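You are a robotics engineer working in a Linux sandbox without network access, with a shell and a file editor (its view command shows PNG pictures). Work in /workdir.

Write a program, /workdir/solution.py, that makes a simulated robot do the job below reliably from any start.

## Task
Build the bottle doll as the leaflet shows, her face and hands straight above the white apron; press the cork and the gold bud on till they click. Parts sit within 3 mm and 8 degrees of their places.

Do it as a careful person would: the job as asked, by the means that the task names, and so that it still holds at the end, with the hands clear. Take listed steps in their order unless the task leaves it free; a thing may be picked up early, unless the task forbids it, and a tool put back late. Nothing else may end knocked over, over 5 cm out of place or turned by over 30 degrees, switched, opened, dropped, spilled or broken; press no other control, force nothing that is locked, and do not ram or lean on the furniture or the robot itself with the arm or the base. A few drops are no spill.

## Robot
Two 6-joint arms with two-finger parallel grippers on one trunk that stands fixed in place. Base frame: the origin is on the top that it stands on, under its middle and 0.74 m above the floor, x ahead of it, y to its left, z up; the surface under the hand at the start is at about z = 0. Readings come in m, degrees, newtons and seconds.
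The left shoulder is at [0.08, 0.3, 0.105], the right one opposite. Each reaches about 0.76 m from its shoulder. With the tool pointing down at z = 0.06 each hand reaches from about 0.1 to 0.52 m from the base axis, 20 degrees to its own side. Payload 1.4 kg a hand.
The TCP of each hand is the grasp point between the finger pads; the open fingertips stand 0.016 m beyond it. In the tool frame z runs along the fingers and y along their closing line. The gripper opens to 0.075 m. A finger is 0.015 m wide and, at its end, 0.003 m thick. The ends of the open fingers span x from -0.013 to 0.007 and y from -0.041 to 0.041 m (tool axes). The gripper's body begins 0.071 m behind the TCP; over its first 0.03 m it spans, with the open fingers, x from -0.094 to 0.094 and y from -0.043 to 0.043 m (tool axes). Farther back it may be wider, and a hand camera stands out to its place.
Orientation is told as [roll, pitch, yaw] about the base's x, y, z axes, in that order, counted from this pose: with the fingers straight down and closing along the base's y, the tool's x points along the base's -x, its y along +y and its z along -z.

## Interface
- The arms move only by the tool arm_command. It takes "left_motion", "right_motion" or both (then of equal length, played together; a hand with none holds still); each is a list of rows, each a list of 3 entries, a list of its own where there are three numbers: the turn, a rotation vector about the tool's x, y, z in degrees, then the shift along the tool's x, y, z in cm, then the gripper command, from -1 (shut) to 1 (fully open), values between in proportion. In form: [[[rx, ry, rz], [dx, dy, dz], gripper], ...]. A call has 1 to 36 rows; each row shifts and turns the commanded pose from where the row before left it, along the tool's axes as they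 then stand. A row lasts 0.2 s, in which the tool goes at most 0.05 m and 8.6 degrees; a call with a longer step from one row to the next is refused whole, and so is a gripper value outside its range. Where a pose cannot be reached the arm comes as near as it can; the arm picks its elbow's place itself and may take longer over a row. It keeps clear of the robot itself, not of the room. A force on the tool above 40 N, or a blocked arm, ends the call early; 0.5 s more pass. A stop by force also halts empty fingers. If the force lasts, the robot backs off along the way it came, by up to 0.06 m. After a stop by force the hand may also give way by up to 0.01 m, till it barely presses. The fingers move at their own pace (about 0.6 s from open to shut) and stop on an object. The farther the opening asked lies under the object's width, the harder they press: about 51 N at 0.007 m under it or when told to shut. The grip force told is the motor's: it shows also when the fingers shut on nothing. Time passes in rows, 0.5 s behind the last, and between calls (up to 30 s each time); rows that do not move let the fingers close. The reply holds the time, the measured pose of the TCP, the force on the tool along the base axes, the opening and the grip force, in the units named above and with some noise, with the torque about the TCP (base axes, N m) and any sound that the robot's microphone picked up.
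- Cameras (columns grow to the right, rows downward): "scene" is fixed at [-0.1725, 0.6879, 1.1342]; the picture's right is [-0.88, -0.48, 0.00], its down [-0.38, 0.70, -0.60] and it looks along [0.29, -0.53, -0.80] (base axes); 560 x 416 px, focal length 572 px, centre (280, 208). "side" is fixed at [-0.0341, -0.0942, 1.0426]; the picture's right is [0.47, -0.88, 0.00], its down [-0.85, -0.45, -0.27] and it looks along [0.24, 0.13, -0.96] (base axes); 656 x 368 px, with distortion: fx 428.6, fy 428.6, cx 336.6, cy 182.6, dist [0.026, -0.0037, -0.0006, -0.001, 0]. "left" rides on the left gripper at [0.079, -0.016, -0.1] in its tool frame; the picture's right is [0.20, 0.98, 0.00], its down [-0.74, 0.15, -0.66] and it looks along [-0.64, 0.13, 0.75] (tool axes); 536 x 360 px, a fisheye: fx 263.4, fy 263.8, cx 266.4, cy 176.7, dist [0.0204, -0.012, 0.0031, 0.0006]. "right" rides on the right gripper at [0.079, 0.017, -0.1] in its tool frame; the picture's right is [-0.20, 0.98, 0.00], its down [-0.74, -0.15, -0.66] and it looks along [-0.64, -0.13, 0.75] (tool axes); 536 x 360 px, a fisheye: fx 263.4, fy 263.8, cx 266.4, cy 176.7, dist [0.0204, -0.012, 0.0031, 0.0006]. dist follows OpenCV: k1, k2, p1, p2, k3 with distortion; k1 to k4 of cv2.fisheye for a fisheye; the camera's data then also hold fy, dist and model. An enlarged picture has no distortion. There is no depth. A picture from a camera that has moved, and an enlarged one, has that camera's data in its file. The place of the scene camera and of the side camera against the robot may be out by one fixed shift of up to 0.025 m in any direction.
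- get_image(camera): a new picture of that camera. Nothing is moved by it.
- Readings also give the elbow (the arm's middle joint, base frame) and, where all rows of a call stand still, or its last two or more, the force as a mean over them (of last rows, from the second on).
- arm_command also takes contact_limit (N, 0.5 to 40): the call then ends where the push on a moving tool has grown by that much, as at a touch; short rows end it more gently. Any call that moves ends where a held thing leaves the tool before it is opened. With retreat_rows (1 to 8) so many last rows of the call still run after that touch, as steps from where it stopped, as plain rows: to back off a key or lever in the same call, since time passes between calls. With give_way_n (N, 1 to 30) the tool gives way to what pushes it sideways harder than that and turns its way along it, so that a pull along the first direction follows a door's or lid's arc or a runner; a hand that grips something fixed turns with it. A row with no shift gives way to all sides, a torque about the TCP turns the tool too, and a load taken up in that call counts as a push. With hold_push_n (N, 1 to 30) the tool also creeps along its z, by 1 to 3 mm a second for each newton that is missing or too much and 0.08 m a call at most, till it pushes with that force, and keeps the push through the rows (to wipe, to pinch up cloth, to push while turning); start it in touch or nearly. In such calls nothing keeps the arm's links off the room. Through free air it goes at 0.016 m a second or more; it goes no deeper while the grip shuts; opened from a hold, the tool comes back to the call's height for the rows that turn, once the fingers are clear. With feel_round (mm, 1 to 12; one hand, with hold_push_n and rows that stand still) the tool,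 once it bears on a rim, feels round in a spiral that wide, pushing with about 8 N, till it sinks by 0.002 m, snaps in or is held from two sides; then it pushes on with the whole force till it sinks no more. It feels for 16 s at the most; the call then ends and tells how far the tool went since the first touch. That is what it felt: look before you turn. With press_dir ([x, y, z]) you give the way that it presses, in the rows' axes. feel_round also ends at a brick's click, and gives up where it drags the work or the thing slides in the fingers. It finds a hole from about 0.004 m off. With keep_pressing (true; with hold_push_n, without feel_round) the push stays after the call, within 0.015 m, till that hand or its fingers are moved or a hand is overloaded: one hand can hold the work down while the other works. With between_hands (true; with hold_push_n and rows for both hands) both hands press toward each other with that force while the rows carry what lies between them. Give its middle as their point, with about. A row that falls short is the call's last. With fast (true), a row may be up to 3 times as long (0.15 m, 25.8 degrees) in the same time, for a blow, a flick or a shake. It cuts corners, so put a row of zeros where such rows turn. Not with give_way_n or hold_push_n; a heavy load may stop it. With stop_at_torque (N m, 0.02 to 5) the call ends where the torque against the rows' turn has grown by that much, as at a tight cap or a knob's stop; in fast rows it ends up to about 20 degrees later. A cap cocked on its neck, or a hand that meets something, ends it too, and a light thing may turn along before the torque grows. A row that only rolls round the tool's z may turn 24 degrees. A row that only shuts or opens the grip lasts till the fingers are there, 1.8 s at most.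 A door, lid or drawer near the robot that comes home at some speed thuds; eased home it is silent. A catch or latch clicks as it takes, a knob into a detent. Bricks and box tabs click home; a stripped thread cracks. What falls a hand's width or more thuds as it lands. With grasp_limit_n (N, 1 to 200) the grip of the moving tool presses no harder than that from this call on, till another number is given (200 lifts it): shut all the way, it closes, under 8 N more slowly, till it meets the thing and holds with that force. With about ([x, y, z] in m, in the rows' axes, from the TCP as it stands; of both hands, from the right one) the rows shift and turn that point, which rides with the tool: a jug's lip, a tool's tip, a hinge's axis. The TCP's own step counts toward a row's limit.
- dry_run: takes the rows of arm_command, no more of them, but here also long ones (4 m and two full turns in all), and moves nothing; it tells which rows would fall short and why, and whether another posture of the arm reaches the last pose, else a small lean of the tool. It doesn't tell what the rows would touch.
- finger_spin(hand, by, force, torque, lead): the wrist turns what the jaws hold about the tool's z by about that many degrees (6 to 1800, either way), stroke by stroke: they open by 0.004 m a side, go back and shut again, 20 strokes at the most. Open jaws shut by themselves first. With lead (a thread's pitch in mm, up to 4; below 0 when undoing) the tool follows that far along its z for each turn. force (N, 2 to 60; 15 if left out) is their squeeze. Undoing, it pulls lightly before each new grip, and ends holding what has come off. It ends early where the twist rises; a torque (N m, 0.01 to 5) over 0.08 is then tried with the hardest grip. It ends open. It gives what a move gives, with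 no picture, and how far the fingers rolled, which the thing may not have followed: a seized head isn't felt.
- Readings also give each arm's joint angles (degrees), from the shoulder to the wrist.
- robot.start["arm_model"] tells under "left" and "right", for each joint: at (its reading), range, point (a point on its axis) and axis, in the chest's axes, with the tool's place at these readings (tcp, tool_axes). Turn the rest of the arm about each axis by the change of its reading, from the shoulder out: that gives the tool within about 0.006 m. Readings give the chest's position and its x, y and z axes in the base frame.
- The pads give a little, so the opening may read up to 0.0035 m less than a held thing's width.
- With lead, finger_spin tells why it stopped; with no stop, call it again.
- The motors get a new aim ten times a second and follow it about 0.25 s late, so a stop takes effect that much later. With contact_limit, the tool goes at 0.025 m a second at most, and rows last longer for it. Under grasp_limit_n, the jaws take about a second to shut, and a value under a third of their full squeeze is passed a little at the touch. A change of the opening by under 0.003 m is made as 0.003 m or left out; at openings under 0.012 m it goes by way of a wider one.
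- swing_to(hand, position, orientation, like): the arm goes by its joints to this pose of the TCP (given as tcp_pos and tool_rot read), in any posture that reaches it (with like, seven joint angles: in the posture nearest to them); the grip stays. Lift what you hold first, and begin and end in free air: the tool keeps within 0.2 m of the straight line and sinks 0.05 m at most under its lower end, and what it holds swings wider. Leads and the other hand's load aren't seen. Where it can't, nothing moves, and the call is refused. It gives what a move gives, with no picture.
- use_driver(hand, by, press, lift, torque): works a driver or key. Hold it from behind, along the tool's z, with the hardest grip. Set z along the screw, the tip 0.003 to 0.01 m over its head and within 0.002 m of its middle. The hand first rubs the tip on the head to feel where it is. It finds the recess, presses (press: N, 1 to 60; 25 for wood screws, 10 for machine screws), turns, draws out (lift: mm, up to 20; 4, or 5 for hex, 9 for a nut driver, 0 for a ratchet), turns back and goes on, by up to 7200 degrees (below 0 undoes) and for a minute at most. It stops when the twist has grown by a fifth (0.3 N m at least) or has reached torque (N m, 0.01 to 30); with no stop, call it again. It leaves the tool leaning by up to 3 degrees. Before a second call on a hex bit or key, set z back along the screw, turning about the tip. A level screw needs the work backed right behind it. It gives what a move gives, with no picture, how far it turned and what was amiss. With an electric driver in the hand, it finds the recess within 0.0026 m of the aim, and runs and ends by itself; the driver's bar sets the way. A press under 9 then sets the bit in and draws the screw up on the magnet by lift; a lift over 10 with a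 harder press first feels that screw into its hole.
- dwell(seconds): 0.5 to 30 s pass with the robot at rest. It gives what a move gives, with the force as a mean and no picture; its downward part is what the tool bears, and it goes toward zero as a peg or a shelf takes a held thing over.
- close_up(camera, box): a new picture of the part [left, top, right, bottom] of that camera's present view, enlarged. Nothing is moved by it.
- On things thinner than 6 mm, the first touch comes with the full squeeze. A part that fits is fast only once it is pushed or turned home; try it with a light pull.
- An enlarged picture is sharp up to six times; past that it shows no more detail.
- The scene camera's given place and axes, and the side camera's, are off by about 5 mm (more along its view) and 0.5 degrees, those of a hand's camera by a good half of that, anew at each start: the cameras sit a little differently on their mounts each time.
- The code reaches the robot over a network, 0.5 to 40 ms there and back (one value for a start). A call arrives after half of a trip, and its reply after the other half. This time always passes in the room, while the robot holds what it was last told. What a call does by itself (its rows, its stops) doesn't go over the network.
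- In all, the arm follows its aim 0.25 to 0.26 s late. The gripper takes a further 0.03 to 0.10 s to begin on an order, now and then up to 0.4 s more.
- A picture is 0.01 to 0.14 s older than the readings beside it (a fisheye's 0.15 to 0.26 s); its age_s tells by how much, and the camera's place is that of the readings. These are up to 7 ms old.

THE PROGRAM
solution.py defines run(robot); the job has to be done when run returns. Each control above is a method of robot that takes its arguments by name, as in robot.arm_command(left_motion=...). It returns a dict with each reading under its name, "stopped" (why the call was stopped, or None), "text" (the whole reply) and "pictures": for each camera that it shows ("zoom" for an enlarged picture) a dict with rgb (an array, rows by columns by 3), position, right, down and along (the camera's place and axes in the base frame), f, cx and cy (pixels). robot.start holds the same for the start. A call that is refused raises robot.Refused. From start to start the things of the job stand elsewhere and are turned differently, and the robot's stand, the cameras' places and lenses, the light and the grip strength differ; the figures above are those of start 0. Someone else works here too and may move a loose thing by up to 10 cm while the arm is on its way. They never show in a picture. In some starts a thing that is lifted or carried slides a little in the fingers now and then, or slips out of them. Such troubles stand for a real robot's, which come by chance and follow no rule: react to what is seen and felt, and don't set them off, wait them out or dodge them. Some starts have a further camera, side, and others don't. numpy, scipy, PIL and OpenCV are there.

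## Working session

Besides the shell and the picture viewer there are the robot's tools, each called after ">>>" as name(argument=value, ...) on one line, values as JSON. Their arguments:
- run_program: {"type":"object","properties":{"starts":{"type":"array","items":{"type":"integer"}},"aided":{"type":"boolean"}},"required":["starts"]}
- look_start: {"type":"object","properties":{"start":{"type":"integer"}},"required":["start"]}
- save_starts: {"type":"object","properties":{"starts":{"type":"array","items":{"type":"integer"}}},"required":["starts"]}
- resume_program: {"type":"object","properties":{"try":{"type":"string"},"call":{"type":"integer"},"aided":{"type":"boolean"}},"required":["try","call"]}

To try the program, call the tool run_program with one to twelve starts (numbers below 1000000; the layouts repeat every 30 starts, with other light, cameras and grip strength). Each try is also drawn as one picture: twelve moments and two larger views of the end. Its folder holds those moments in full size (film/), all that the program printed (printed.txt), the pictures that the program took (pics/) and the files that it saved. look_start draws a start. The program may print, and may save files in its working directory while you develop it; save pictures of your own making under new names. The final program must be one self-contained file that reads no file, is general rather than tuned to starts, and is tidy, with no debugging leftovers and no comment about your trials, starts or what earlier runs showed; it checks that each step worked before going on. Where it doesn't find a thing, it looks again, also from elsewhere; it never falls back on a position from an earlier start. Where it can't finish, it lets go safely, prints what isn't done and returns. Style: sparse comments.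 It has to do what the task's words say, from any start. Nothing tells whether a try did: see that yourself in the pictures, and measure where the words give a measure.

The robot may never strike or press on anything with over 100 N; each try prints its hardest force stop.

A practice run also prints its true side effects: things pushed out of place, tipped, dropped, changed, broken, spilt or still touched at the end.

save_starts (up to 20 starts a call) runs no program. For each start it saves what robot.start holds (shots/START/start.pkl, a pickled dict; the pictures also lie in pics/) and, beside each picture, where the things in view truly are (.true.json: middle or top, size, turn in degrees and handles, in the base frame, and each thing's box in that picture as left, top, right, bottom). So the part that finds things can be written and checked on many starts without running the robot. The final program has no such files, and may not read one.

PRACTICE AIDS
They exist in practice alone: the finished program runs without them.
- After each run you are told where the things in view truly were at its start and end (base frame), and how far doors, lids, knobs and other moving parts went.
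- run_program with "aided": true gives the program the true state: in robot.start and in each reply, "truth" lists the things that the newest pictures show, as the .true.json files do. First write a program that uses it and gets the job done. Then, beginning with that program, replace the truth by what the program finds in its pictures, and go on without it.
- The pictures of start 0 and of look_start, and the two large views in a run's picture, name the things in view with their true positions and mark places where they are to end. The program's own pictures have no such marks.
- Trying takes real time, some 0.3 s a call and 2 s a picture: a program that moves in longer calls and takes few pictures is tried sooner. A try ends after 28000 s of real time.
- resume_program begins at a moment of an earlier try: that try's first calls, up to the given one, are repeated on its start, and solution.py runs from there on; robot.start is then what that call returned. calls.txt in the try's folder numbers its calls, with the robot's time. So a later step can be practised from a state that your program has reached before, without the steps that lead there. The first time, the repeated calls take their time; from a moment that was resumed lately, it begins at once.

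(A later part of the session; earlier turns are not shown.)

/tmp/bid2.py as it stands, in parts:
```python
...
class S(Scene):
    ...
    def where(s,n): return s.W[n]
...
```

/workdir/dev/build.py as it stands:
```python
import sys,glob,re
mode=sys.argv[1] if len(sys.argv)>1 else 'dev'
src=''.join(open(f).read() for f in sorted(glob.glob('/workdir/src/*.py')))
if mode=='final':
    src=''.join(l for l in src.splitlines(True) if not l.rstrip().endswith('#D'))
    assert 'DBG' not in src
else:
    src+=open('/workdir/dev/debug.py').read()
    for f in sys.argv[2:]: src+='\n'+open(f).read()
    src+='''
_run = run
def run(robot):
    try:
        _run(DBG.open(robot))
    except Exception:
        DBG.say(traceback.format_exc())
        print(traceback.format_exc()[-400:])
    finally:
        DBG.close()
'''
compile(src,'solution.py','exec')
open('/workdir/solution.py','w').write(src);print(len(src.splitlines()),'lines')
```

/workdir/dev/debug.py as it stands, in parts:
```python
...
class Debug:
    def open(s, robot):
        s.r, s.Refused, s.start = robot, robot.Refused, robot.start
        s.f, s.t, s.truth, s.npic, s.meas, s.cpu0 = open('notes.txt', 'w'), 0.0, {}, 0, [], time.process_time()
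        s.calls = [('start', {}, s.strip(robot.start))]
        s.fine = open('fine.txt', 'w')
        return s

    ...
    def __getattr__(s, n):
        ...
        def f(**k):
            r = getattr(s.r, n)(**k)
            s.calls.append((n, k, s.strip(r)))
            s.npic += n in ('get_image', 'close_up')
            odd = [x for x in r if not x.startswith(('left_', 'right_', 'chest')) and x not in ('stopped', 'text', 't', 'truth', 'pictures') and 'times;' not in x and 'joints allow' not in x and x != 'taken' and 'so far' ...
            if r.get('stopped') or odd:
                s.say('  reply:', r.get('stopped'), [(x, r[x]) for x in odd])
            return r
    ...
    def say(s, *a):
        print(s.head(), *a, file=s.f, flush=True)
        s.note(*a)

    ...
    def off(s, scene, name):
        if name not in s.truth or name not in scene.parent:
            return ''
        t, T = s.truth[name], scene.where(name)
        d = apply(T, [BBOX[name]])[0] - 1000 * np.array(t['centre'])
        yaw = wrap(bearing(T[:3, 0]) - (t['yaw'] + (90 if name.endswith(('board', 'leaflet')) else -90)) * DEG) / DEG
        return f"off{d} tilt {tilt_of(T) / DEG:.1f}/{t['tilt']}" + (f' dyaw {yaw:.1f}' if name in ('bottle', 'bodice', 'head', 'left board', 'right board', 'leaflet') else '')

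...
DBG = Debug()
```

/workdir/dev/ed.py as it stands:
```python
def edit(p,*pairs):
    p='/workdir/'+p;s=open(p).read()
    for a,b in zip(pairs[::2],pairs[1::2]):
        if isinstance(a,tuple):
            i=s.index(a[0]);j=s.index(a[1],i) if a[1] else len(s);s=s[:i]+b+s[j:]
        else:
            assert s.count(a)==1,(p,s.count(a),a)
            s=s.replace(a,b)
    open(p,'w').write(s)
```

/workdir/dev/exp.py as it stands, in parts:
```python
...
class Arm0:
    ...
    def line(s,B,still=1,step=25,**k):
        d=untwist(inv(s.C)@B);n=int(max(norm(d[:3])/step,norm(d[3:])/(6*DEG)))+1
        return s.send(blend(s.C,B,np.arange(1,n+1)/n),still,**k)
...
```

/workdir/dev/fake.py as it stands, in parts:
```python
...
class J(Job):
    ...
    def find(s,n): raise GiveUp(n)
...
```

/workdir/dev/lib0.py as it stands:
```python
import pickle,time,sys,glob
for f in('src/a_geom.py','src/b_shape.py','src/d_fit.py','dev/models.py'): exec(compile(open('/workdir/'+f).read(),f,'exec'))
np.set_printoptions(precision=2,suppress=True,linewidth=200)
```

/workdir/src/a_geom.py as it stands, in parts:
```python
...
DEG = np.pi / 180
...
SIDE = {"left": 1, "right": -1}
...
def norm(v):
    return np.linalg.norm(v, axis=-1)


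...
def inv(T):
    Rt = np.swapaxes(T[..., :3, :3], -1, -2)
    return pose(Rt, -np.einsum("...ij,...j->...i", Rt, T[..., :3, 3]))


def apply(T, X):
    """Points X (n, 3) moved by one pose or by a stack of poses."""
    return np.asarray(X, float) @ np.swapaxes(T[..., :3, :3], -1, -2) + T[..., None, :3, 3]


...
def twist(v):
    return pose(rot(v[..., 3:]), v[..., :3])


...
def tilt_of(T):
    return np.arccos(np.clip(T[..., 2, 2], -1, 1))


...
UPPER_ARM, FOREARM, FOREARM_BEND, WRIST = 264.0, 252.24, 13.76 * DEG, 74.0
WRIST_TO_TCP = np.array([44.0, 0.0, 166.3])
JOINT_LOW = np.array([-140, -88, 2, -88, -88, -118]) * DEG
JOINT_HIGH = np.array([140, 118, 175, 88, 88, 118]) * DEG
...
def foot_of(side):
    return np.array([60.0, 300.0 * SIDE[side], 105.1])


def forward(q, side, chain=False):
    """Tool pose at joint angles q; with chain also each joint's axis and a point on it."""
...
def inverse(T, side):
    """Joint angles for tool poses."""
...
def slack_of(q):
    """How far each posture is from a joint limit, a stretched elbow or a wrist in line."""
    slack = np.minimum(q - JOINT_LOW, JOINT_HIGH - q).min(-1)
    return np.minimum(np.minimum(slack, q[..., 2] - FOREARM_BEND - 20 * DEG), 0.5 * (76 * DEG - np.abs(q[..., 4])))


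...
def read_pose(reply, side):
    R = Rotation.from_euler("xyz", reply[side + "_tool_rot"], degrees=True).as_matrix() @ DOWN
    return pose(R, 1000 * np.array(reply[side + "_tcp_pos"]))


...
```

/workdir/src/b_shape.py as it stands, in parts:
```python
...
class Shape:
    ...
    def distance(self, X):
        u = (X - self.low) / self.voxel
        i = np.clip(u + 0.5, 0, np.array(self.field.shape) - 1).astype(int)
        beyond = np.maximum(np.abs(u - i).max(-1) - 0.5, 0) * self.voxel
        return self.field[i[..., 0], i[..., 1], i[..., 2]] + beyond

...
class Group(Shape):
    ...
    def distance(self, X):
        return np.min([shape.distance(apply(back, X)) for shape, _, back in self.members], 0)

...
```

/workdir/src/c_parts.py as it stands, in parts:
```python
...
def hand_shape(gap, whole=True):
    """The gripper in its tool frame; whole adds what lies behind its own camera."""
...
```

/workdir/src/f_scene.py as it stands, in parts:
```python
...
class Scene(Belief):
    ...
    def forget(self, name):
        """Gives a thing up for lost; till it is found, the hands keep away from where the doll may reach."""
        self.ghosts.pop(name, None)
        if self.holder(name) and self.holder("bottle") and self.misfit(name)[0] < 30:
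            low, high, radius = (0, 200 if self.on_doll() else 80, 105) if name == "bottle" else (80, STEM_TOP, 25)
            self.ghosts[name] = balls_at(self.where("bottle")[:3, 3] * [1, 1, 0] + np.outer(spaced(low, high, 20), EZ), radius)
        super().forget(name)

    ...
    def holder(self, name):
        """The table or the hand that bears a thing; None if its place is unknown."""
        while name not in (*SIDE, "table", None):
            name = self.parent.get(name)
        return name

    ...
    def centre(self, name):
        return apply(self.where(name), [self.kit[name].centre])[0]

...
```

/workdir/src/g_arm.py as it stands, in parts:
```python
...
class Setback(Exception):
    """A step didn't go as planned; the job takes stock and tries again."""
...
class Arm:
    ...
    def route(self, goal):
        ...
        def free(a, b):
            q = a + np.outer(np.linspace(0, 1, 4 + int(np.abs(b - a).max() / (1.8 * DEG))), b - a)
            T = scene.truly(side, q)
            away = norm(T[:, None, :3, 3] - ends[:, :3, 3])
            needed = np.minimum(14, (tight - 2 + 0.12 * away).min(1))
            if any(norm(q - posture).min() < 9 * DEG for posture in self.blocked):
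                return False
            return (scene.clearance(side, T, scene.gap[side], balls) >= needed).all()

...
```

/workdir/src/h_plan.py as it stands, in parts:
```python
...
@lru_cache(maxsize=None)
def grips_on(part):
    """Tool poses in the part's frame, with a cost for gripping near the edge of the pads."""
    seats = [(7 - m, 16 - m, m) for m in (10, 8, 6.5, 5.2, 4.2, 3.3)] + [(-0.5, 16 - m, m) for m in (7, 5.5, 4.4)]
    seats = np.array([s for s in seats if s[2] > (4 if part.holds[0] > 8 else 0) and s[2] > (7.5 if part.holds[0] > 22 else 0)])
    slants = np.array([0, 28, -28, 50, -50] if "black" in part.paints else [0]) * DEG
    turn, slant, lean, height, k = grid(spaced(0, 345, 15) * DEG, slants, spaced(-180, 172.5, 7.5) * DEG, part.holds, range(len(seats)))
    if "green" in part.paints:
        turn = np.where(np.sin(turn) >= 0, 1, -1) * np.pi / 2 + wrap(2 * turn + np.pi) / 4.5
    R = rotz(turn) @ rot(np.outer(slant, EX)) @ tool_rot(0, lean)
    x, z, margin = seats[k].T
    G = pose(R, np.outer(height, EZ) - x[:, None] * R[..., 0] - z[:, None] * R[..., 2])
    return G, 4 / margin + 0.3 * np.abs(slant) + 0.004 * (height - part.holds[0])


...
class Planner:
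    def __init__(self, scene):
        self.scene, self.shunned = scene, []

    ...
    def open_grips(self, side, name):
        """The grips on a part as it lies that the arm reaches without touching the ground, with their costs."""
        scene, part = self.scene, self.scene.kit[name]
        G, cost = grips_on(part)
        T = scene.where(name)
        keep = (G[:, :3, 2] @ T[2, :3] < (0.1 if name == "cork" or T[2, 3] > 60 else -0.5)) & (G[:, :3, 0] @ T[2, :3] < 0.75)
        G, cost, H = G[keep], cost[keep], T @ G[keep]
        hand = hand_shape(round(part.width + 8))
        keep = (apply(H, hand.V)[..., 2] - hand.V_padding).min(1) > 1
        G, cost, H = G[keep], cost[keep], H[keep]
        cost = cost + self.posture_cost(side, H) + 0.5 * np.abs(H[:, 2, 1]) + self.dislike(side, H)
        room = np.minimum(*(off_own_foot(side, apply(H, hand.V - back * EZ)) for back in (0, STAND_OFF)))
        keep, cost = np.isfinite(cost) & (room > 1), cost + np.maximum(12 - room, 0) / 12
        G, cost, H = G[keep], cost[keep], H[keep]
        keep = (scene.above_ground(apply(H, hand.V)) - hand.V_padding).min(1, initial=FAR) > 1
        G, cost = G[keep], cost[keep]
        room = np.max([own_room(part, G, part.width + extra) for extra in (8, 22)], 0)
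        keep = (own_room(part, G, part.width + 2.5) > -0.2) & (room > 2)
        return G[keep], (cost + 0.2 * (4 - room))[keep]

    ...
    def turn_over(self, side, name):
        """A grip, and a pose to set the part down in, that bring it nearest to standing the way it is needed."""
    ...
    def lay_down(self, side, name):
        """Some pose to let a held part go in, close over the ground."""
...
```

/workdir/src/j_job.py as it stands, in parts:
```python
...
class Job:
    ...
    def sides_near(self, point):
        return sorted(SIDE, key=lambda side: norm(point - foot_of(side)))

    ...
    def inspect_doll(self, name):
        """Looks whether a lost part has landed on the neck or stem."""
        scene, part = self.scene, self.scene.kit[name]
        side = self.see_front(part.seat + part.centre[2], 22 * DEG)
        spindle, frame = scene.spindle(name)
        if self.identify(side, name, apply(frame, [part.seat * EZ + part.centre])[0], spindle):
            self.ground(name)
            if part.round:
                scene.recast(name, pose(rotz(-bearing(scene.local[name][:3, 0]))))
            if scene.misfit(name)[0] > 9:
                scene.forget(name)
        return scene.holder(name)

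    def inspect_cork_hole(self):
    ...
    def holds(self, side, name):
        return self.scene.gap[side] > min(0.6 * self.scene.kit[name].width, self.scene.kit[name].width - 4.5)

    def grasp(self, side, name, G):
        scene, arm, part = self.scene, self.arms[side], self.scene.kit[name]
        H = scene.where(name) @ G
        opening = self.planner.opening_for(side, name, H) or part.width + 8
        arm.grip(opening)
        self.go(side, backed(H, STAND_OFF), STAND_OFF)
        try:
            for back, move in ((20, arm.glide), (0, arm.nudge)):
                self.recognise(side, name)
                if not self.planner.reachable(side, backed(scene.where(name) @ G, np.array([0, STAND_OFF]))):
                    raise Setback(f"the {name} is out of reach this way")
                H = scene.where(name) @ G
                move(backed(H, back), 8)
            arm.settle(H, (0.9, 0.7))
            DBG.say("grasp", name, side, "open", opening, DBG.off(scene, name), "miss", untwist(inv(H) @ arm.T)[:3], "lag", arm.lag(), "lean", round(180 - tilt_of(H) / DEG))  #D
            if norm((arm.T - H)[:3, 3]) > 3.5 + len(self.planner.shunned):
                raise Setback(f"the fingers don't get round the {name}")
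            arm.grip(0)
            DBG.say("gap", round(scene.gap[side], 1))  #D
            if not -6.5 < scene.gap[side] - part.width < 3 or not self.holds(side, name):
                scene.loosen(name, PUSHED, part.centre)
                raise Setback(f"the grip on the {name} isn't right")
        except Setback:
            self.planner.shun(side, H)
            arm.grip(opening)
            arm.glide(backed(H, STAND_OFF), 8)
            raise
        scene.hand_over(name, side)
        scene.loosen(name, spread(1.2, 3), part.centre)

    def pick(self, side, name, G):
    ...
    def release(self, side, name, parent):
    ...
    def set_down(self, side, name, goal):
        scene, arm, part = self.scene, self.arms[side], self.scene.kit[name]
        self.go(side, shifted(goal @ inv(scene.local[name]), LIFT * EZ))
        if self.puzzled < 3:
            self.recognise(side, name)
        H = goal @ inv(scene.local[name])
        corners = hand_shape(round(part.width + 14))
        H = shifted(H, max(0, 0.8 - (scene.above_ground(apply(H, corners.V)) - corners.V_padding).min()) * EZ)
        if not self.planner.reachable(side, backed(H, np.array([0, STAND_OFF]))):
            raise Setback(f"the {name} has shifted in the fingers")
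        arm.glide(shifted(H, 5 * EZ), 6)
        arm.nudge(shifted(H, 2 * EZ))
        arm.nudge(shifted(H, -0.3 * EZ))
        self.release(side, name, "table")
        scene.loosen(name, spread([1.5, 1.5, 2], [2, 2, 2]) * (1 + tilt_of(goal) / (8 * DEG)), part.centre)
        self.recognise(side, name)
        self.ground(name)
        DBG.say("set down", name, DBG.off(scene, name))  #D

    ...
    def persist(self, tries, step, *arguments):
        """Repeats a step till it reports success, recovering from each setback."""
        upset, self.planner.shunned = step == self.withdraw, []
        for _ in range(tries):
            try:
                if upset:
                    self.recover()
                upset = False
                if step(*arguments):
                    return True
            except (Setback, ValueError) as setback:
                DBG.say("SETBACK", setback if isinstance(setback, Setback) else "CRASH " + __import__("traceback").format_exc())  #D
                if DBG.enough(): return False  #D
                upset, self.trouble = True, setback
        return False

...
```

```bash
cd /workdir && cat > /tmp/own.py <<'E'
exec(open('/workdir/dev/lib.py').read())
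def own(q,side,gap):
    T,ax,pts=forward(q,side,True);h=hand_shape(round(gap))
    X=apply(inv(T),np.linspace(pts[1],pts[2],12));return h.distance(X).min()
rows=[]
for d in sorted(glob.glob('runs/01[4-9]_start*')):
    if not os.path.exists(d+'/log.pkl'): continue
    C=pickle.load(open(d+'/log.pkl','rb'))['calls'];last=None
    for i,(n,k,r) in enumerate(C):
        if n=='arm_command':
            side=[x for x in k if x.endswith('_motion')][0][:-7]
            T=read_pose(last,side);best=(999,);rm=999
            for w,dd,g in k[side+'_motion']:
                T=T@twist(np.r_[np.array(dd)*10,np.array(w)*DEG]);q=inverse(T,side)
                rm=min(rm,norm((T[:3,3]-T[:3,:3]@WRIST_TO_TCP-foot_of(side))[:2]))
                if q[2]>120*DEG: best=min(best,(own(q,side,1000*r[side+'_finger_gap']),(q/DEG).round().tolist()))
            odd=[x[:90] for x in r if 'out of reach' in x or 'body' in x or 'leant' in x]+[r['stopped']]*bool(r['stopped'])
            rows.append((best[0],rm,d[5:],i,best[1:],odd))
        if 'left_tcp_pos' in r: last=r
rows.sort(key=lambda x:x[0])
for x in rows[:22]: print(round(x[0]),round(x[1]),*x[2:])
print()
rows.sort(key=lambda x:x[1])
for x in rows[:16]: print(round(x[0]),round(x[1]),*x[2:])
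E
python3 /tmp/own.py | cut -c1-220
```

```text
20 160 014_start60 51 ([1.0, -24.0, 127.0, 81.0, -2.0, -7.0],) []
22 174 018_start120 41 ([-10.0, -16.0, 132.0, 79.0, -29.0, -8.0],) []
23 162 019_start150 50 ([1.0, -23.0, 126.0, 82.0, -2.0, -8.0],) []
24 171 014_start61 642 ([48.0, -30.0, 148.0, 31.0, 18.0, -18.0],) []
25 162 014_start61 644 ([48.0, -30.0, 149.0, 30.0, 18.0, -18.0],) []
25 229 019_start150 460 ([-2.0, 6.0, 128.0, 75.0, -2.0, 1.0],) []
26 124 019_start150 52 ([2.0, -24.0, 126.0, 80.0, -2.0, -8.0],) []
27 127 014_start60 53 ([3.0, -24.0, 126.0, 80.0, -2.0, -6.0],) []
27 126 018_start127 47 ([35.0, -35.0, 128.0, 79.0, 0.0, -1.0],) []
27 176 014_start61 50 ([-31.0, -21.0, 125.0, 78.0, 1.0, 19.0],) []
27 147 019_start156 50 ([16.0, -30.0, 127.0, 74.0, 2.0, 19.0],) []
28 117 018_start123 396 ([-24.0, -37.0, 146.0, 66.0, 35.0, -80.0],) []
28 124 014_start61 559 ([-62.0, -31.0, 147.0, 69.0, 38.0, -87.0],) []
29 185 018_start120 43 ([-9.0, -15.0, 129.0, 78.0, -28.0, -9.0],) []
29 150 016_start116 47 ([-10.0, -29.0, 126.0, 76.0, -2.0, 1.0],) []
29 124 014_start61 561 ([-62.0, -31.0, 147.0, 69.0, 38.0, -87.0],) ['right hand out of reach, approached as far as the arm can']
29 229 019_start150 458 ([-2.0, 9.0, 130.0, 71.0, -2.0, 1.0],) []
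29 124 014_start61 562 ([-62.0, -31.0, 147.0, 69.0, 39.0, -88.0],) []
30 156 018_start120 54 ([-14.0, -25.0, 127.0, 82.0, 0.0, 23.0],) []
30 167 018_start121 49 ([-30.0, -23.0, 125.0, 79.0, 0.0, 21.0],) []
30 132 014_start61 52 ([-30.0, -22.0, 123.0, 78.0, 1.0, 20.0],) []
30 230 019_start150 455 ([-2.0, 9.0, 130.0, 72.0, -2.0, 1.0],) []

45 9 014_start61 563 ([-68.0, -30.0, 139.0, 79.0, 39.0, -96.0],) []
107 12 014_start61 564 ([-10.0, -40.0, 120.0, 63.0, -10.0, 63.0],) []
999 22 014_start60 344 () []
999 24 014_start60 345 () []
999 29 016_start104 384 () []
999 30 019_start155 174 () []
118 32 018_start122 179 ([20.0, -38.0, 121.0, 23.0, 30.0, -16.0],) []
999 33 015_start79 194 () []
79 34 018_start145 207 ([29.0, -37.0, 132.0, 27.0, 19.0, -22.0],) []
999 35 019_start161 172 () []
105 36 015_start67 179 ([25.0, -28.0, 122.0, 43.0, 42.0, -36.0],) []
999 36 019_start174 176 () []
117 36 019_start165 181 ([19.0, -36.0, 120.0, 24.0, 29.0, -17.0],) []
999 37 018_start123 205 () []
103 40 016_start97 179 ([26.0, -28.0, 121.0, 43.0, 41.0, -34.0],) []
999 40 016_start104 395 () []
```

```bash
cd /workdir && python3 - <<'E'
exec(open('/workdir/dev/ed.py').read())
edit('src/a_geom.py',
'''    """How far each posture is from a joint limit, a stretched elbow or a wrist in line."""
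    slack = np.minimum(q - JOINT_LOW, JOINT_HIGH - q).min(-1)
    return np.minimum(np.minimum(slack, q[..., 2] - FOREARM_BEND - 20 * DEG), 0.5 * (76 * DEG - np.abs(q[..., 4])))
''','''    """How far each posture is from a joint limit, a stretched elbow, a wrist in line or a wrist over the arm's foot."""
    _, b, c, d, e, _ = np.moveaxis(q, -1, 0)
    reach = 20 + UPPER_ARM * np.sin(b) + FOREARM * np.sin(b + c - FOREARM_BEND) + WRIST * np.sin(b + c + d)
    limits = np.minimum(q - JOINT_LOW, JOINT_HIGH - q).min(-1)
    return np.minimum.reduce([limits, c - FOREARM_BEND - 20 * DEG, 0.5 * (76 * DEG - np.abs(e)), (reach - 50) / 150])
''')
edit('src/g_arm.py',
'''            if any(norm(q - posture).min() < 9 * DEG for posture in self.blocked):
                return False
''','''            slack = slack_of(q)
            if slack.min() < min(0, slack[0], slack[-1]) or any(norm(q - posture).min() < 9 * DEG for posture in self.blocked):
                return False
''')
edit('src/h_plan.py',
'''def grips_on(part):
    """Tool poses in the part's frame, with a cost for gripping near the edge of the pads."""
''','''def grips_on(part, makeshift):
    """Tool poses in the part's frame, with a cost for gripping near the edge of the pads.

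    makeshift: a pot may also be gripped aslant or end to end, which will do to get it out of a corner.
    """
''',
'''    slants = np.array([0, 28, -28, 50, -50] if "black" in part.paints else [0]) * DEG
''','''    slants = [0, 28, -28, 50, -50] if "black" in part.paints else [0]
    slants = np.array(slants + [23, -23, 45, -45, 67, -67, 90] * (makeshift and part.lies > 100 * DEG)) * DEG
''',
"self.scene, self.shunned = scene, []","self.scene, self.shunned, self.cornered = scene, [], False",
"G, cost = grips_on(part)\n","G, cost = grips_on(part, self.cornered)\n")
edit('src/j_job.py',
'''            if not -6.5 < scene.gap[side] - part.width < 3 or not self.holds(side, name):''',
'''            if not -6.5 - 8 * self.planner.cornered < scene.gap[side] - part.width < 3 or not self.holds(side, name):''',
'''            scene.forget(name)
            raise Setback(f"the {name} can't be gripped")
''','''            if planner.cornered:
                scene.forget(name)
            planner.cornered = True
            raise Setback(f"the {name} can't be gripped")
''',
'''        self.release(side, name, "table")
''','''        self.release(side, name, "table")
        self.planner.cornered = False
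''',
'''        upset, self.planner.shunned = step == self.withdraw, []
''','''        upset, self.planner.shunned, self.planner.cornered = step == self.withdraw, [], False
''')
E
sed -i 's/rw<70/rw<45/' dev/fake.py; bash dev/fk.sh 5,1005,1006,11,24,15,2 3,25,7,1014,1015,1016,1017
```

```text
5 54s 661s 413 rmin 65 [310.    0.1] t0, sd, sash 1.14, bodic 1.17, neckl 1.44, cork 1.84, lean30 dq7, head None [ 480. -143.] T93, t56, sd, head None [190. -90.] T56, t3, sd, head 0.97, pad 1.76, large 0.76, small 1.12, bud 3.08, lean38 dq12
   28 SETBACK the small pot can't be gripped
1005 40s 641s 407 rmin 148 [310.   -0.1] t0, sd, sash 1.06, bodic 1.16, neckl 1.43, cork 1.83, lean30 dq7, head None [ 258. -315.] T0, t0, sd, head 1.03, pad 1.55, large 0.74, small None [ 288. -130.] T60, small None [ 288. -130.] T60, small None [ 288. -130.] T60, t8, sd, small 1.2, bud 3.02, lean3
   29 SETBACK the small pot can't be gripped
1006 43s 614s 389 rmin 146 [310.   0.] t0, sd, sash 1.06, bodic 1.23, neckl 1.44, cork 1.84, lean30 dq7, head 1.23, pad 0.97, large 0.79, small None [261. -92.] T30, small None [261. -92.] T30, small None [261. -92.] T30, t10, sd, small 1.09, bud 2.99, lean45 dq12
11 40s 629s 392 rmin 127 [310.  -0.] t0, sd, sash 1.07, bodic 1.19, neckl 1.43, cork 1.84, lean30 dq7, head None [ 385. -232.] T0, t0, sd, head 1.03, pad 1.49, large 1.08, small 1.29, bud 3.17, lean38 dq12
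24 37s 611s 372 rmin 144 [310.4   0.3] t0, sd, sash 1.06, bodic 1.14, neckl 1.43, cork 1.84, lean30 dq7, head 1.03, pad 1.14, large 1.37, small 1.14, bud 3.04, lean38 dq12
15 32s 574s 362 rmin 132 [310.   0.] t0, sd, sash 1.07, bodic 1.27, neckl 1.43, cork 1.83, lean30 dq7, head 1.08, pad 1.54, large 0.75, small None [ 288. -130.] T60, small 2.29, bud 3.02, lean38 dq12
2 39s 650s 401 rmin 127 [310.   0.] t0, sd, sash 1.06, bodic 1.14, neckl 1.43, cork 1.84, lean30 dq7, head 1.15, pad 1.46, large 2.49, small None [ 540. -352.] T113, t89, sd, small 0.84, bud 2.93, lean53 dq10
3 40s 637s 392 rmin 116 [310.  -0.] t0, sd, t0, sd, sash 1.14, bodic 1.13, neckl 1.44, cork 1.84, lean30 dq7, head 1.07, pad 1.97, large 1.03, small 1.54, bud 3.17, lean38 dq12
25 37s 610s 385 rmin 161 [310.3   0.3] t0, sd, sash 1.05, bodic 1.17, neckl 1.43, cork 1.84, lean30 dq7, head None [ 469. -104.] T141, t82, sd, head 0.73, pad 1.47, large 0.9, small 1.09, bud 2.97, lean53 dq10
7 34s 563s 359 rmin 113 [310.3   0.3] t0, sd, sash 1.05, bodic 1.22, neckl 1.43, cork 1.84, lean30 dq7, head 1.27, pad 1.03, large 2.21, small 1.03, bud 3.11, lean38 dq12
1014 40s 650s 394 rmin 148 [310.4   0.3] t0, sd, sash 1.06, bodic 1.17, neckl 1.43, cork 1.84, lean30 dq7, head None [ 288. -269.] T0, t0, sd, head 1.08, pad 1.08, large 1.02, small 1.35, bud 3.04, lean38 dq12
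1015 45s 640s 398 rmin 127 [310.3  -0.3] t0, sd, sash 1.1, bodic 1.14, neckl 1.44, cork 1.84, lean30 dq7, head None [ 468. -104.] T141, t68, sd, head 0.87, pad 1.47, large 0.9, small 1.07, bud 2.97, lean53 dq10
1016 37s 606s 378 rmin 125 [329. -18.] sash 1.06, bodic 1.17, neckl 1.43, cork 1.87, lean30 dq7, head 0.98, pad 1.1, large None [ 184. -275.] T0, t0, sd, large 0.92, small 1.06, bud 3.19, lean38 dq11
1017 41s 609s 379 rmin 97 [300. -30.] t0, sd, sash 1.05, bodic 1.18, neckl 1.43, cork 1.86, lean31 dq7, head 1.19, pad 1.54, large 1.1, small 1.06, bud 2.96, lean53 dq9
```

```bash
cd /workdir && cat > dev/e5.py <<'E'
_g = grips_on
FORCED = set()
def grips_on(part, makeshift):
    G, c = _g(part, makeshift)
    if part.lies > 100 * DEG and part not in FORCED:
        keep = np.abs(G[:, 2, 1]) > 0.65
        if not keep.any(): keep[0] = True; c = c + np.inf
        return G[keep], c[keep]
    return G, c
def _build(self):
    self.persist(3, self.begin); self.persist(4, self.take_stock)
    scene = self.scene
    for name in ("large pot", "small pot"):
        if not scene.holder(name) or tilt_of(scene.where(name)) < 15 * DEG: continue
        def step():
            if not scene.holder(name): self.find(name)
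            side = scene.parent[name]
            if side in SIDE:
                move = self.planner.turn_over(side, name)
                DBG.say("goal tilt", move and tilt_of(move[2]) / DEG)
                FORCED.add(scene.kit[name])
                self.set_down(side, name, move[2] if move else self.planner.lay_down(side, name))
                return False
            if scene.kit[name] in FORCED:
                DBG.say("RESULT", name, DBG.off(scene, name), [self.planner.turn_over(s, name) is not None for s in SIDE])
                return True
            for side in self.sides_near(scene.centre(name)):
                if move := self.planner.turn_over(side, name):
                    DBG.say("slant", np.arcsin(move[1][2, 1]) / DEG)
                    self.pick(side, name, move[1]); return False
            self.planner.cornered = True
            raise Setback("can't be gripped")
        self.persist(8, step)
Job.build = _build
E
python3 dev/build.py dev dev/e5.py
```

```text
2793 lines
```

>>> run_program(starts=[2,17,24,27], aided=true)

```text
start 2: the program ran to its end; ended at 169 s after 77 calls; force stops 0; side effects: none; picture: runs/020_start2/film.png
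truly, at the start (base frame, m): dress bottle middle [0.445, -0.004, 0.065], turned 41.0 degrees; yarn sash middle [0.35, 0.228, 0.023], turned 90.0 degrees; bodice middle [0.366, 0.142, 0.032], turned -65.0 degrees; pearl necklace middle [0.445, 0.228, 0.023], turned 90.0 degrees; doll head middle [0.336, -0.3, 0.037], turned -15.0 degrees; yarn pad middle [0.407, -0.38, 0.022], turned -61.0 degrees; large water pot middle [0.533, -0.395, 0.017], turned 17.0 degrees; small water pot middle [0.54, -0.352, 0.014], turned -118.0 degrees; long-stemmed cork middle [0.48, 0.138, 0.066], turned 90.0 degrees; gold bud middle [0.392, -0.335, 0.029], turned 86.0 degrees; bead board middle [0.397, -0.335, 0.014], turned -94.0 degrees; bodice board middle [0.415, 0.183, 0.009], turned -90.0 degrees; yellow t-shirt middle [0.583, 0.519, 0.032], its own corners (two of the hem, then the upper outer ends) [[0.504, 0.515, 0.001], [0.576, 0.523, 0.001], [0.632, 0.421, 0.001], [0.528, 0.596, 0.001]], the middle of its top edge [0.667, 0.496, 0.005], 21% lying open; doll leaflet middle [0.653, -0.05, 0.133], turned -89.0 degrees
truly, at the end (base frame, m): dress bottle middle [0.445, -0.004, 0.065], turned 41.0 degrees; yarn sash middle [0.35, 0.228, 0.023], turned 90.0 degrees; bodice middle [0.366, 0.142, 0.032], turned -65.0 degrees; pearl necklace middle [0.445, 0.228, 0.023], turned 90.0 degrees; doll head middle [0.336, -0.3, 0.037], turned -15.0 degrees; yarn pad middle [0.407, -0.38, 0.022], turned -61.0 degrees; large water pot middle [0.533, -0.395, 0.017], turned 17.0 degrees; small water pot middle [0.205, -0.078, 0.011], turned -9.0 degrees; long-stemmed cork middle [0.48, 0.138, 0.066], turned 90.0 degrees; gold bud middle [0.392, -0.335, 0.029], turned 86.0 degrees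; bead board middle [0.397, -0.335, 0.014], turned -94.0 degrees; bodice board middle [0.415, 0.183, 0.009], turned -90.0 degrees; yellow t-shirt middle [0.583, 0.519, 0.032], its own corners (two of the hem, then the upper outer ends) [[0.504, 0.515, 0.001], [0.576, 0.523, 0.001], [0.632, 0.421, 0.001], [0.528, 0.596, 0.001]], the middle of its top edge [0.667, 0.496, 0.005], 21% lying open
The doll is built.

start 17: the program ran to its end; ended at 187 s after 81 calls; force stops 0; side effects: none; picture: runs/020_start17/film.png
truly, at the start (base frame, m): dress bottle middle [0.444, 0.036, 0.065], turned 0.0 degrees; yarn sash middle [0.305, 0.379, 0.023], turned 103.0 degrees; bodice middle [0.34, 0.298, 0.032], turned -52.0 degrees; pearl necklace middle [0.398, 0.4, 0.023], turned 103.0 degrees; doll head middle [0.167, -0.14, 0.036], turned 20.0 degrees; yarn pad middle [0.233, -0.212, 0.022], turned 111.0 degrees; large water pot middle [0.34, -0.281, 0.032], turned 162.0 degrees; small water pot middle [0.405, -0.063, 0.014], turned 10.0 degrees; long-stemmed cork middle [0.452, 0.32, 0.066], turned 103.0 degrees; gold bud middle [0.268, -0.151, 0.029], turned 71.0 degrees; bodice board middle [0.378, 0.35, 0.009], turned -77.0 degrees; bead board middle [0.273, -0.153, 0.014], turned -109.0 degrees; doll leaflet middle [0.645, 0.091, 0.133], turned -87.0 degrees; yellow t-shirt middle [0.583, 0.669, 0.032], its own corners (two of the hem, then the upper outer ends) [[0.504, 0.665, 0.001], [0.576, 0.673, 0.001], [0.632, 0.571, 0.001], [0.528, 0.746, 0.001]], the middle of its top edge [0.667, 0.646, 0.005], 21% lying open
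truly, at the end (base frame, m): dress bottle middle [0.444, 0.036, 0.065], turned 0.0 degrees; yarn sash middle [0.305, 0.379, 0.023], turned 103.0 degrees; bodice middle [0.34, 0.298, 0.032], turned -52.0 degrees; pearl necklace middle [0.398, 0.4, 0.023], turned 103.0 degrees; doll head middle [0.167, -0.14, 0.036], turned 20.0 degrees; yarn pad middle [0.233, -0.212, 0.022], turned 111.0 degrees; large water pot middle [0.34, -0.281, 0.032], turned 162.0 degrees; small water pot middle [0.319, -0.377, 0.011], turned -73.0 degrees; long-stemmed cork middle [0.452, 0.32, 0.066], turned 103.0 degrees; gold bud middle [0.268, -0.151, 0.029], turned 71.0 degrees; bodice board middle [0.378, 0.35, 0.009], turned -77.0 degrees; bead board middle [0.273, -0.153, 0.014], turned -109.0 degrees; yellow t-shirt middle [0.583, 0.669, 0.032], its own corners (two of the hem, then the upper outer ends) [[0.504, 0.665, 0.001], [0.576, 0.673, 0.001], [0.632, 0.571, 0.001], [0.528, 0.746, 0.001]], the middle of its top edge [0.667, 0.646, 0.005], 21% lying open
The doll is built.

start 24: the program ran to its end; ended at 233 s after 112 calls; force stops 0; side effects: none; picture: runs/020_start24/film.png
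truly, at the start (base frame, m): dress bottle middle [0.391, -0.089, 0.065], turned -16.0 degrees; yarn sash middle [0.302, 0.273, 0.023], turned 97.0 degrees; bodice middle [0.329, 0.189, 0.032], turned -58.0 degrees; pearl necklace middle [0.396, 0.285, 0.023], turned 97.0 degrees; doll head middle [0.265, -0.223, 0.036], turned -119.0 degrees; yarn pad middle [0.333, -0.414, 0.013], turned 130.0 degrees; large water pot middle [0.483, -0.209, 0.018], turned 173.0 degrees; small water pot middle [0.384, -0.438, 0.016], turned -2.0 degrees; long-stemmed cork middle [0.442, 0.2, 0.066], turned 97.0 degrees; gold bud middle [0.329, -0.293, 0.029], turned 68.0 degrees; bodice board middle [0.372, 0.237, 0.009], turned -83.0 degrees; bead board middle [0.333, -0.295, 0.014], turned -112.0 degrees; yellow t-shirt middle [0.583, 0.569, 0.032], its own corners (two of the hem, then the upper outer ends) [[0.504, 0.565, 0.001], [0.576, 0.573, 0.001], [0.632, 0.471, 0.001], [0.528, 0.646, 0.001]], the middle of its top edge [0.667, 0.546, 0.005], 21% lying open; doll leaflet middle [0.642, -0.001, 0.133], turned -89.0 degrees
truly, at the end (base frame, m): dress bottle middle [0.391, -0.089, 0.065], turned -16.0 degrees; yarn sash middle [0.302, 0.273, 0.023], turned 97.0 degrees; bodice middle [0.329, 0.189, 0.032], turned -58.0 degrees; pearl necklace middle [0.396, 0.285, 0.023], turned 97.0 degrees; doll head middle [0.264, -0.222, 0.036], turned -118.0 degrees; yarn pad middle [0.333, -0.413, 0.013], turned 129.0 degrees; large water pot middle [0.215, -0.086, 0.014], turned 142.0 degrees; small water pot middle [0.243, 0.004, 0.011], turned 122.0 degrees; long-stemmed cork middle [0.442, 0.2, 0.066], turned 97.0 degrees; gold bud middle [0.329, -0.292, 0.029], turned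 68.0 degrees; bead board middle [0.334, -0.293, 0.014], turned -112.0 degrees; bodice board middle [0.372, 0.237, 0.009], turned -83.0 degrees; yellow t-shirt middle [0.583, 0.569, 0.032], its own corners (two of the hem, then the upper outer ends) [[0.504, 0.565, 0.001], [0.576, 0.573, 0.001], [0.632, 0.471, 0.001], [0.528, 0.646, 0.001]], the middle of its top edge [0.667, 0.546, 0.005], 21% lying open
The doll is built.

start 27: the program ran to its end; ended at 177 s after 79 calls; force stops 0; side effects: none; picture: runs/020_start27/film.png
truly, at the start (base frame, m): dress bottle middle [0.432, -0.085, 0.065], turned 126.0 degrees; yarn sash middle [0.309, 0.192, 0.023], turned 86.0 degrees; bodice middle [0.319, 0.105, 0.032], turned -69.0 degrees; pearl necklace middle [0.404, 0.186, 0.023], turned 86.0 degrees; doll head middle [0.323, -0.375, 0.036], turned 121.0 degrees; yarn pad middle [0.491, -0.248, 0.004], turned 78.0 degrees; large water pot middle [0.555, -0.369, 0.018], turned 162.0 degrees; small water pot middle [0.359, -0.266, 0.029], turned 25.0 degrees; long-stemmed cork middle [0.432, 0.094, 0.066], turned 86.0 degrees; gold bud middle [0.37, -0.347, 0.029], turned 114.0 degrees; bead board middle [0.374, -0.345, 0.014], turned -66.0 degrees; bodice board middle [0.371, 0.143, 0.009], turned -94.0 degrees; yellow t-shirt middle [0.583, 0.469, 0.032], its own corners (two of the hem, then the upper outer ends) [[0.504, 0.465, 0.001], [0.576, 0.473, 0.001], [0.632, 0.371, 0.001], [0.528, 0.546, 0.001]], the middle of its top edge [0.667, 0.446, 0.005], 21% lying open; doll leaflet middle [0.651, -0.104, 0.133], turned -88.0 degrees
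truly, at the end (base frame, m): dress bottle middle [0.432, -0.085, 0.065], turned 126.0 degrees; yarn sash middle [0.309, 0.192, 0.023], turned 86.0 degrees; bodice middle [0.319, 0.105, 0.032], turned -69.0 degrees; pearl necklace middle [0.404, 0.186, 0.023], turned 86.0 degrees; doll head middle [0.323, -0.375, 0.036], turned 121.0 degrees; yarn pad middle [0.491, -0.248, 0.004], turned 78.0 degrees; large water pot middle [0.217, -0.087, 0.014], turned 140.0 degrees; small water pot middle [0.359, -0.266, 0.029], turned 25.0 degrees; long-stemmed cork middle [0.432, 0.094, 0.066], turned 86.0 degrees; gold bud middle [0.37, -0.347, 0.029], turned 114.0 degrees; bead board middle [0.374, -0.345, 0.014], turned -66.0 degrees; bodice board middle [0.371, 0.143, 0.009], turned -94.0 degrees; yellow t-shirt middle [0.583, 0.469, 0.032], its own corners (two of the hem, then the upper outer ends) [[0.504, 0.465, 0.001], [0.576, 0.473, 0.001], [0.632, 0.371, 0.001], [0.528, 0.546, 0.001]], the middle of its top edge [0.667, 0.446, 0.005], 21% lying open
The doll is built.
```

```bash
cd /workdir && python3 dev/build.py dev; for d in runs/020_start*; do echo == $d; grep -v "found" $d/notes.txt | cut -c1-170; done
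```

```text
2758 lines
== runs/020_start17
[55 137s c57] SETBACK can't be gripped
[55 137s c58] slant -45.00000000000001
[63 155s c60] grasp small pot right open 53 off[1.6 0.4 1.8] tilt 112.9/113 miss [-0.1 -2.8  0.5] lag [-3.5 -7.2 -1.4] lean 34
[64 156s c60] gap 29.0
[67 160s c60] held small pot [ 2.3  1.4 -3.3 -0.3  0.6  0.4] off[2.1 1.1 1.8] tilt 114.2/114
[67 160s c60] goal tilt 46.58188151362306
[80 180s c64] SETBACK the small pot isn't as it was
[80 180s c66] RESULT small pot off[ 0.8  0.4 -0. ] tilt 0.0/0 [False, True]
[81 187s c66] end; pictures 28
== runs/020_start2
[52 122s c58] SETBACK can't be gripped
[52 122s c58] SETBACK can't be gripped
[52 122s c58] SETBACK can't be gripped
[52 122s c58] SETBACK can't be gripped
[52 122s c58] SETBACK can't be gripped
[52 122s c58] SETBACK can't be gripped
[52 122s c58] SETBACK can't be gripped
[52 122s c58] SETBACK can't be gripped
[52 122s c58] SETBACK can't be gripped
[52 122s c60] slant -45.00000000000001
[59 136s c61] grasp small pot right open 39 off[-2.5 -2.4  0.6] tilt 114.1/113 miss [0.  0.8 0.4] lag [0.3 0.4 2.8] lean 15
[60 137s c61] gap 29.0
[63 141s c62] held small pot [ 0.1  1.9  0.6  0.8 -1.2 -0.4] off[-2.2 -1.5 -0. ] tilt 112.0/112
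[63 141s c62] goal tilt 73.10870903820152
[75 158s c66] SETBACK the small pot isn't as it was
[75 158s c67] RESULT small pot off[ 1.2 -1.3  0. ] tilt 0.0/0 [True, True]
[77 170s c68] end; pictures 28
== runs/020_start24
[52 124s c56] SETBACK can't be gripped
[52 124s c58] slant 45.00000000000001
[60 139s c59] grasp large pot right open 49 off[-2.  -1.7  0.9] tilt 113.4/113 miss [-0.   0.3  0.4] lag [ 0.4 -2.  -1.5] lean 28
[61 140s c59] gap 38.1
[64 144s c59] held large pot [ 0.2 -1.7 -0.1 -0.2 -0.5  0.2] off[-2.3 -0.6  0.2] tilt 113.4/113
[64 144s c60] goal tilt 48.009199206632104
[78 167s c67] SETBACK the large pot isn't as it was
[78 167s c68] RESULT large pot off[-1.4 -0.3  0. ] tilt 0.0/0 [True, True]
[78 167s c68] SETBACK can't be gripped
[78 167s c69] slant -45.00000000000001
[84 182s c70] grasp small pot right open 53 off[-3.5 -1.2  1.2] tilt 65.4/66 miss [ 0.   1.  -0.3] lag [-0.6  0.8 -3.3] lean 21
[85 184s c70] gap 21.6
[89 187s c73] SETBACK the small pot isn't as it was
[90 191s c74] goal tilt 21.317955423336635
[94 199s c78] SETBACK the small pot isn't as it was
[95 204s c78] goal tilt 21.317955423336635
[98 205s c81] SETBACK the small pot isn't as it was
[99 209s c82] goal tilt 21.317955423336635
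[110 222s c85] SETBACK the small pot isn't as it was
[110 222s c86] RESULT small pot off[-0.5 -0.7  0. ] tilt 0.0/0 [True, True]
[112 233s c86] end; pictures 39
== runs/020_start27
[1 8s c6]   reply: None [('head pan, tilt', [-9.3, 56.3])]
[2 9s c6]   reply: None [('head pan, tilt', [-9.3, 56.3])]
[4 11s c6]   reply: None [('head pan, tilt', [-9.3, 56.3])]
[6 13s c6]   reply: None [('head pan, tilt', [-9.3, 56.3])]
[7 15s c6]   reply: None [('head pan, tilt', [-9.3, 56.3])]
[8 17s c7]   reply: None [('head pan, tilt', [-9.3, 56.3])]
[10 18s c7]   reply: None [('head pan, tilt', [-9.3, 56.3])]
[12 20s c7]   reply: None [('head pan, tilt', [-9.3, 56.3])]
[13 22s c7]   reply: None [('head pan, tilt', [-9.3, 56.3])]
[14 24s c7]   reply: None [('head pan, tilt', [-9.3, 56.3])]
[16 28s c7]   reply: None [('head pan, tilt', [-9.3, 56.3])]
[18 31s c7]   reply: None [('head pan, tilt', [-9.3, 56.3])]
[20 35s c7]   reply: None [('head pan, tilt', [-9.3, 56.3])]
[22 38s c7]   reply: None [('head pan, tilt', [-9.3, 56.3])]
[23 39s c7]   reply: None [('head pan, tilt', [-9.3, 56.3])]
[24 42s c7]   reply: None [('head pan, tilt', [-9.3, 56.3])]
[26 46s c7]   reply: None [('head pan, tilt', [-9.3, 56.3])]
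[28 48s c7]   reply: None [('head pan, tilt', [-9.3, 56.3])]
[30 52s c7]   reply: None [('head pan, tilt', [-9.3, 56.3])]
[32 55s c8]   reply: None [('head pan, tilt', [-9.3, 56.3])]
[33 66s c16]   reply: None [('head pan, tilt', [-9.3, 56.3])]
[35 74s c22]   reply: None [('head pan, tilt', [-9.3, 56.3])]
[37 77s c23]   reply: None [('head pan, tilt', [-9.3, 56.3])]
[39 82s c26]   reply: None [('head pan, tilt', [-9.3, 56.3])]
[41 91s c34]   reply: None [('head pan, tilt', [-9.3, 56.3])]
[43 97s c37]   reply: None [('head pan, tilt', [-9.3, 56.3])]
[45 106s c44]   reply: None [('head pan, tilt', [-9.3, 56.3])]
[47 111s c46]   reply: None [('head pan, tilt', [-9.3, 56.3])]
[49 118s c50]   reply: None [('head pan, tilt', [-9.3, 56.3])]
[51 123s c54]   reply: None [('head pan, tilt', [-9.3, 56.3])]
[52 123s c56] SETBACK can't be gripped
[52 123s c57] slant 66.99999999999999
[53 128s c57]   reply: None [('head pan, tilt', [-9.3, 56.3])]
[54 132s c57]   reply: None [('head pan, tilt', [-9.3, 56.3])]
[56 134s c58]   reply: None [('head pan, tilt', [-9.3, 56.3])]
[58 137s c58]   reply: None [('head pan, tilt', [-9.3, 56.3])]
[58 137s c58] grasp large pot right open 55 off[-0.7  0.4 -2.1] tilt 113.7/113 miss [-0.4 -0.3  0.1] lag [-0.3 -1.8 -2.8] lean 41
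[59 138s c58]   reply: None [('head pan, tilt', [-9.3, 56.3])]
[59 138s c58] gap 27.9
[60 139s c58]   reply: None [('head pan, tilt', [-9.3, 56.3])]
[61 141s c59]   reply: None [('head pan, tilt', [-9.3, 56.3])]
[63 141s c62] SETBACK the large pot isn't as it was
[64 146s c62]   reply: None [('head pan, tilt', [-9.3, 56.3])]
[64 146s c62] goal tilt 48.74805865877836
[65 149s c62]   reply: None [('head pan, tilt', [-9.3, 56.3])]
[66 154s c62]   reply: None [('head pan, tilt', [-9.3, 56.3])]
[68 157s c63]   reply: None [('head pan, tilt', [-9.3, 56.3])]
[69 158s c63]   reply: None [('head pan, tilt', [-9.3, 56.3])]
[70 159s c63]   reply: None [('head pan, tilt', [-9.3, 56.3])]
[71 160s c63]   reply: None [('head pan, tilt', [-9.3, 56.3])]
[72 161s c63]   reply: None [('head pan, tilt', [-9.3, 56.3])]
[73 162s c63]   reply: None [('head pan, tilt', [-9.3, 56.3])]
[74 164s c63]   reply: None [('head pan, tilt', [-9.3, 56.3])]
[75 166s c63]   reply: None [('head pan, tilt', [-9.3, 56.3])]
[77 166s c66] SETBACK the large pot isn't as it was
[77 166s c68] RESULT large pot off[1.  1.5 0.1] tilt 0.0/0 [True, True]
[78 174s c68]   reply: None [('head pan, tilt', [-9.3, 56.3])]
[79 177s c68]   reply: None [('head pan, tilt', [-9.3, 56.3])]
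[79 177s c68] end; pictures 29
```

```bash
cd /workdir && sed -i "s/ and x != 'taken'/ and x != 'taken' and 'head pan' not in x/" dev/debug.py && python3 dev/build.py dev && rm -rf /tmp/src_bak21 && cp -r src /tmp/src_bak21 && cp solution.py /tmp/solution_021.py && (OMP_NUM_THREADS=1 OPENBLAS_NUM_THREADS=1 nohup nice -n 15 python3 dev/fake.py 1018 1080 > /tmp/rand1.txt 2>&1 &)
```

```text
2758 lines
```

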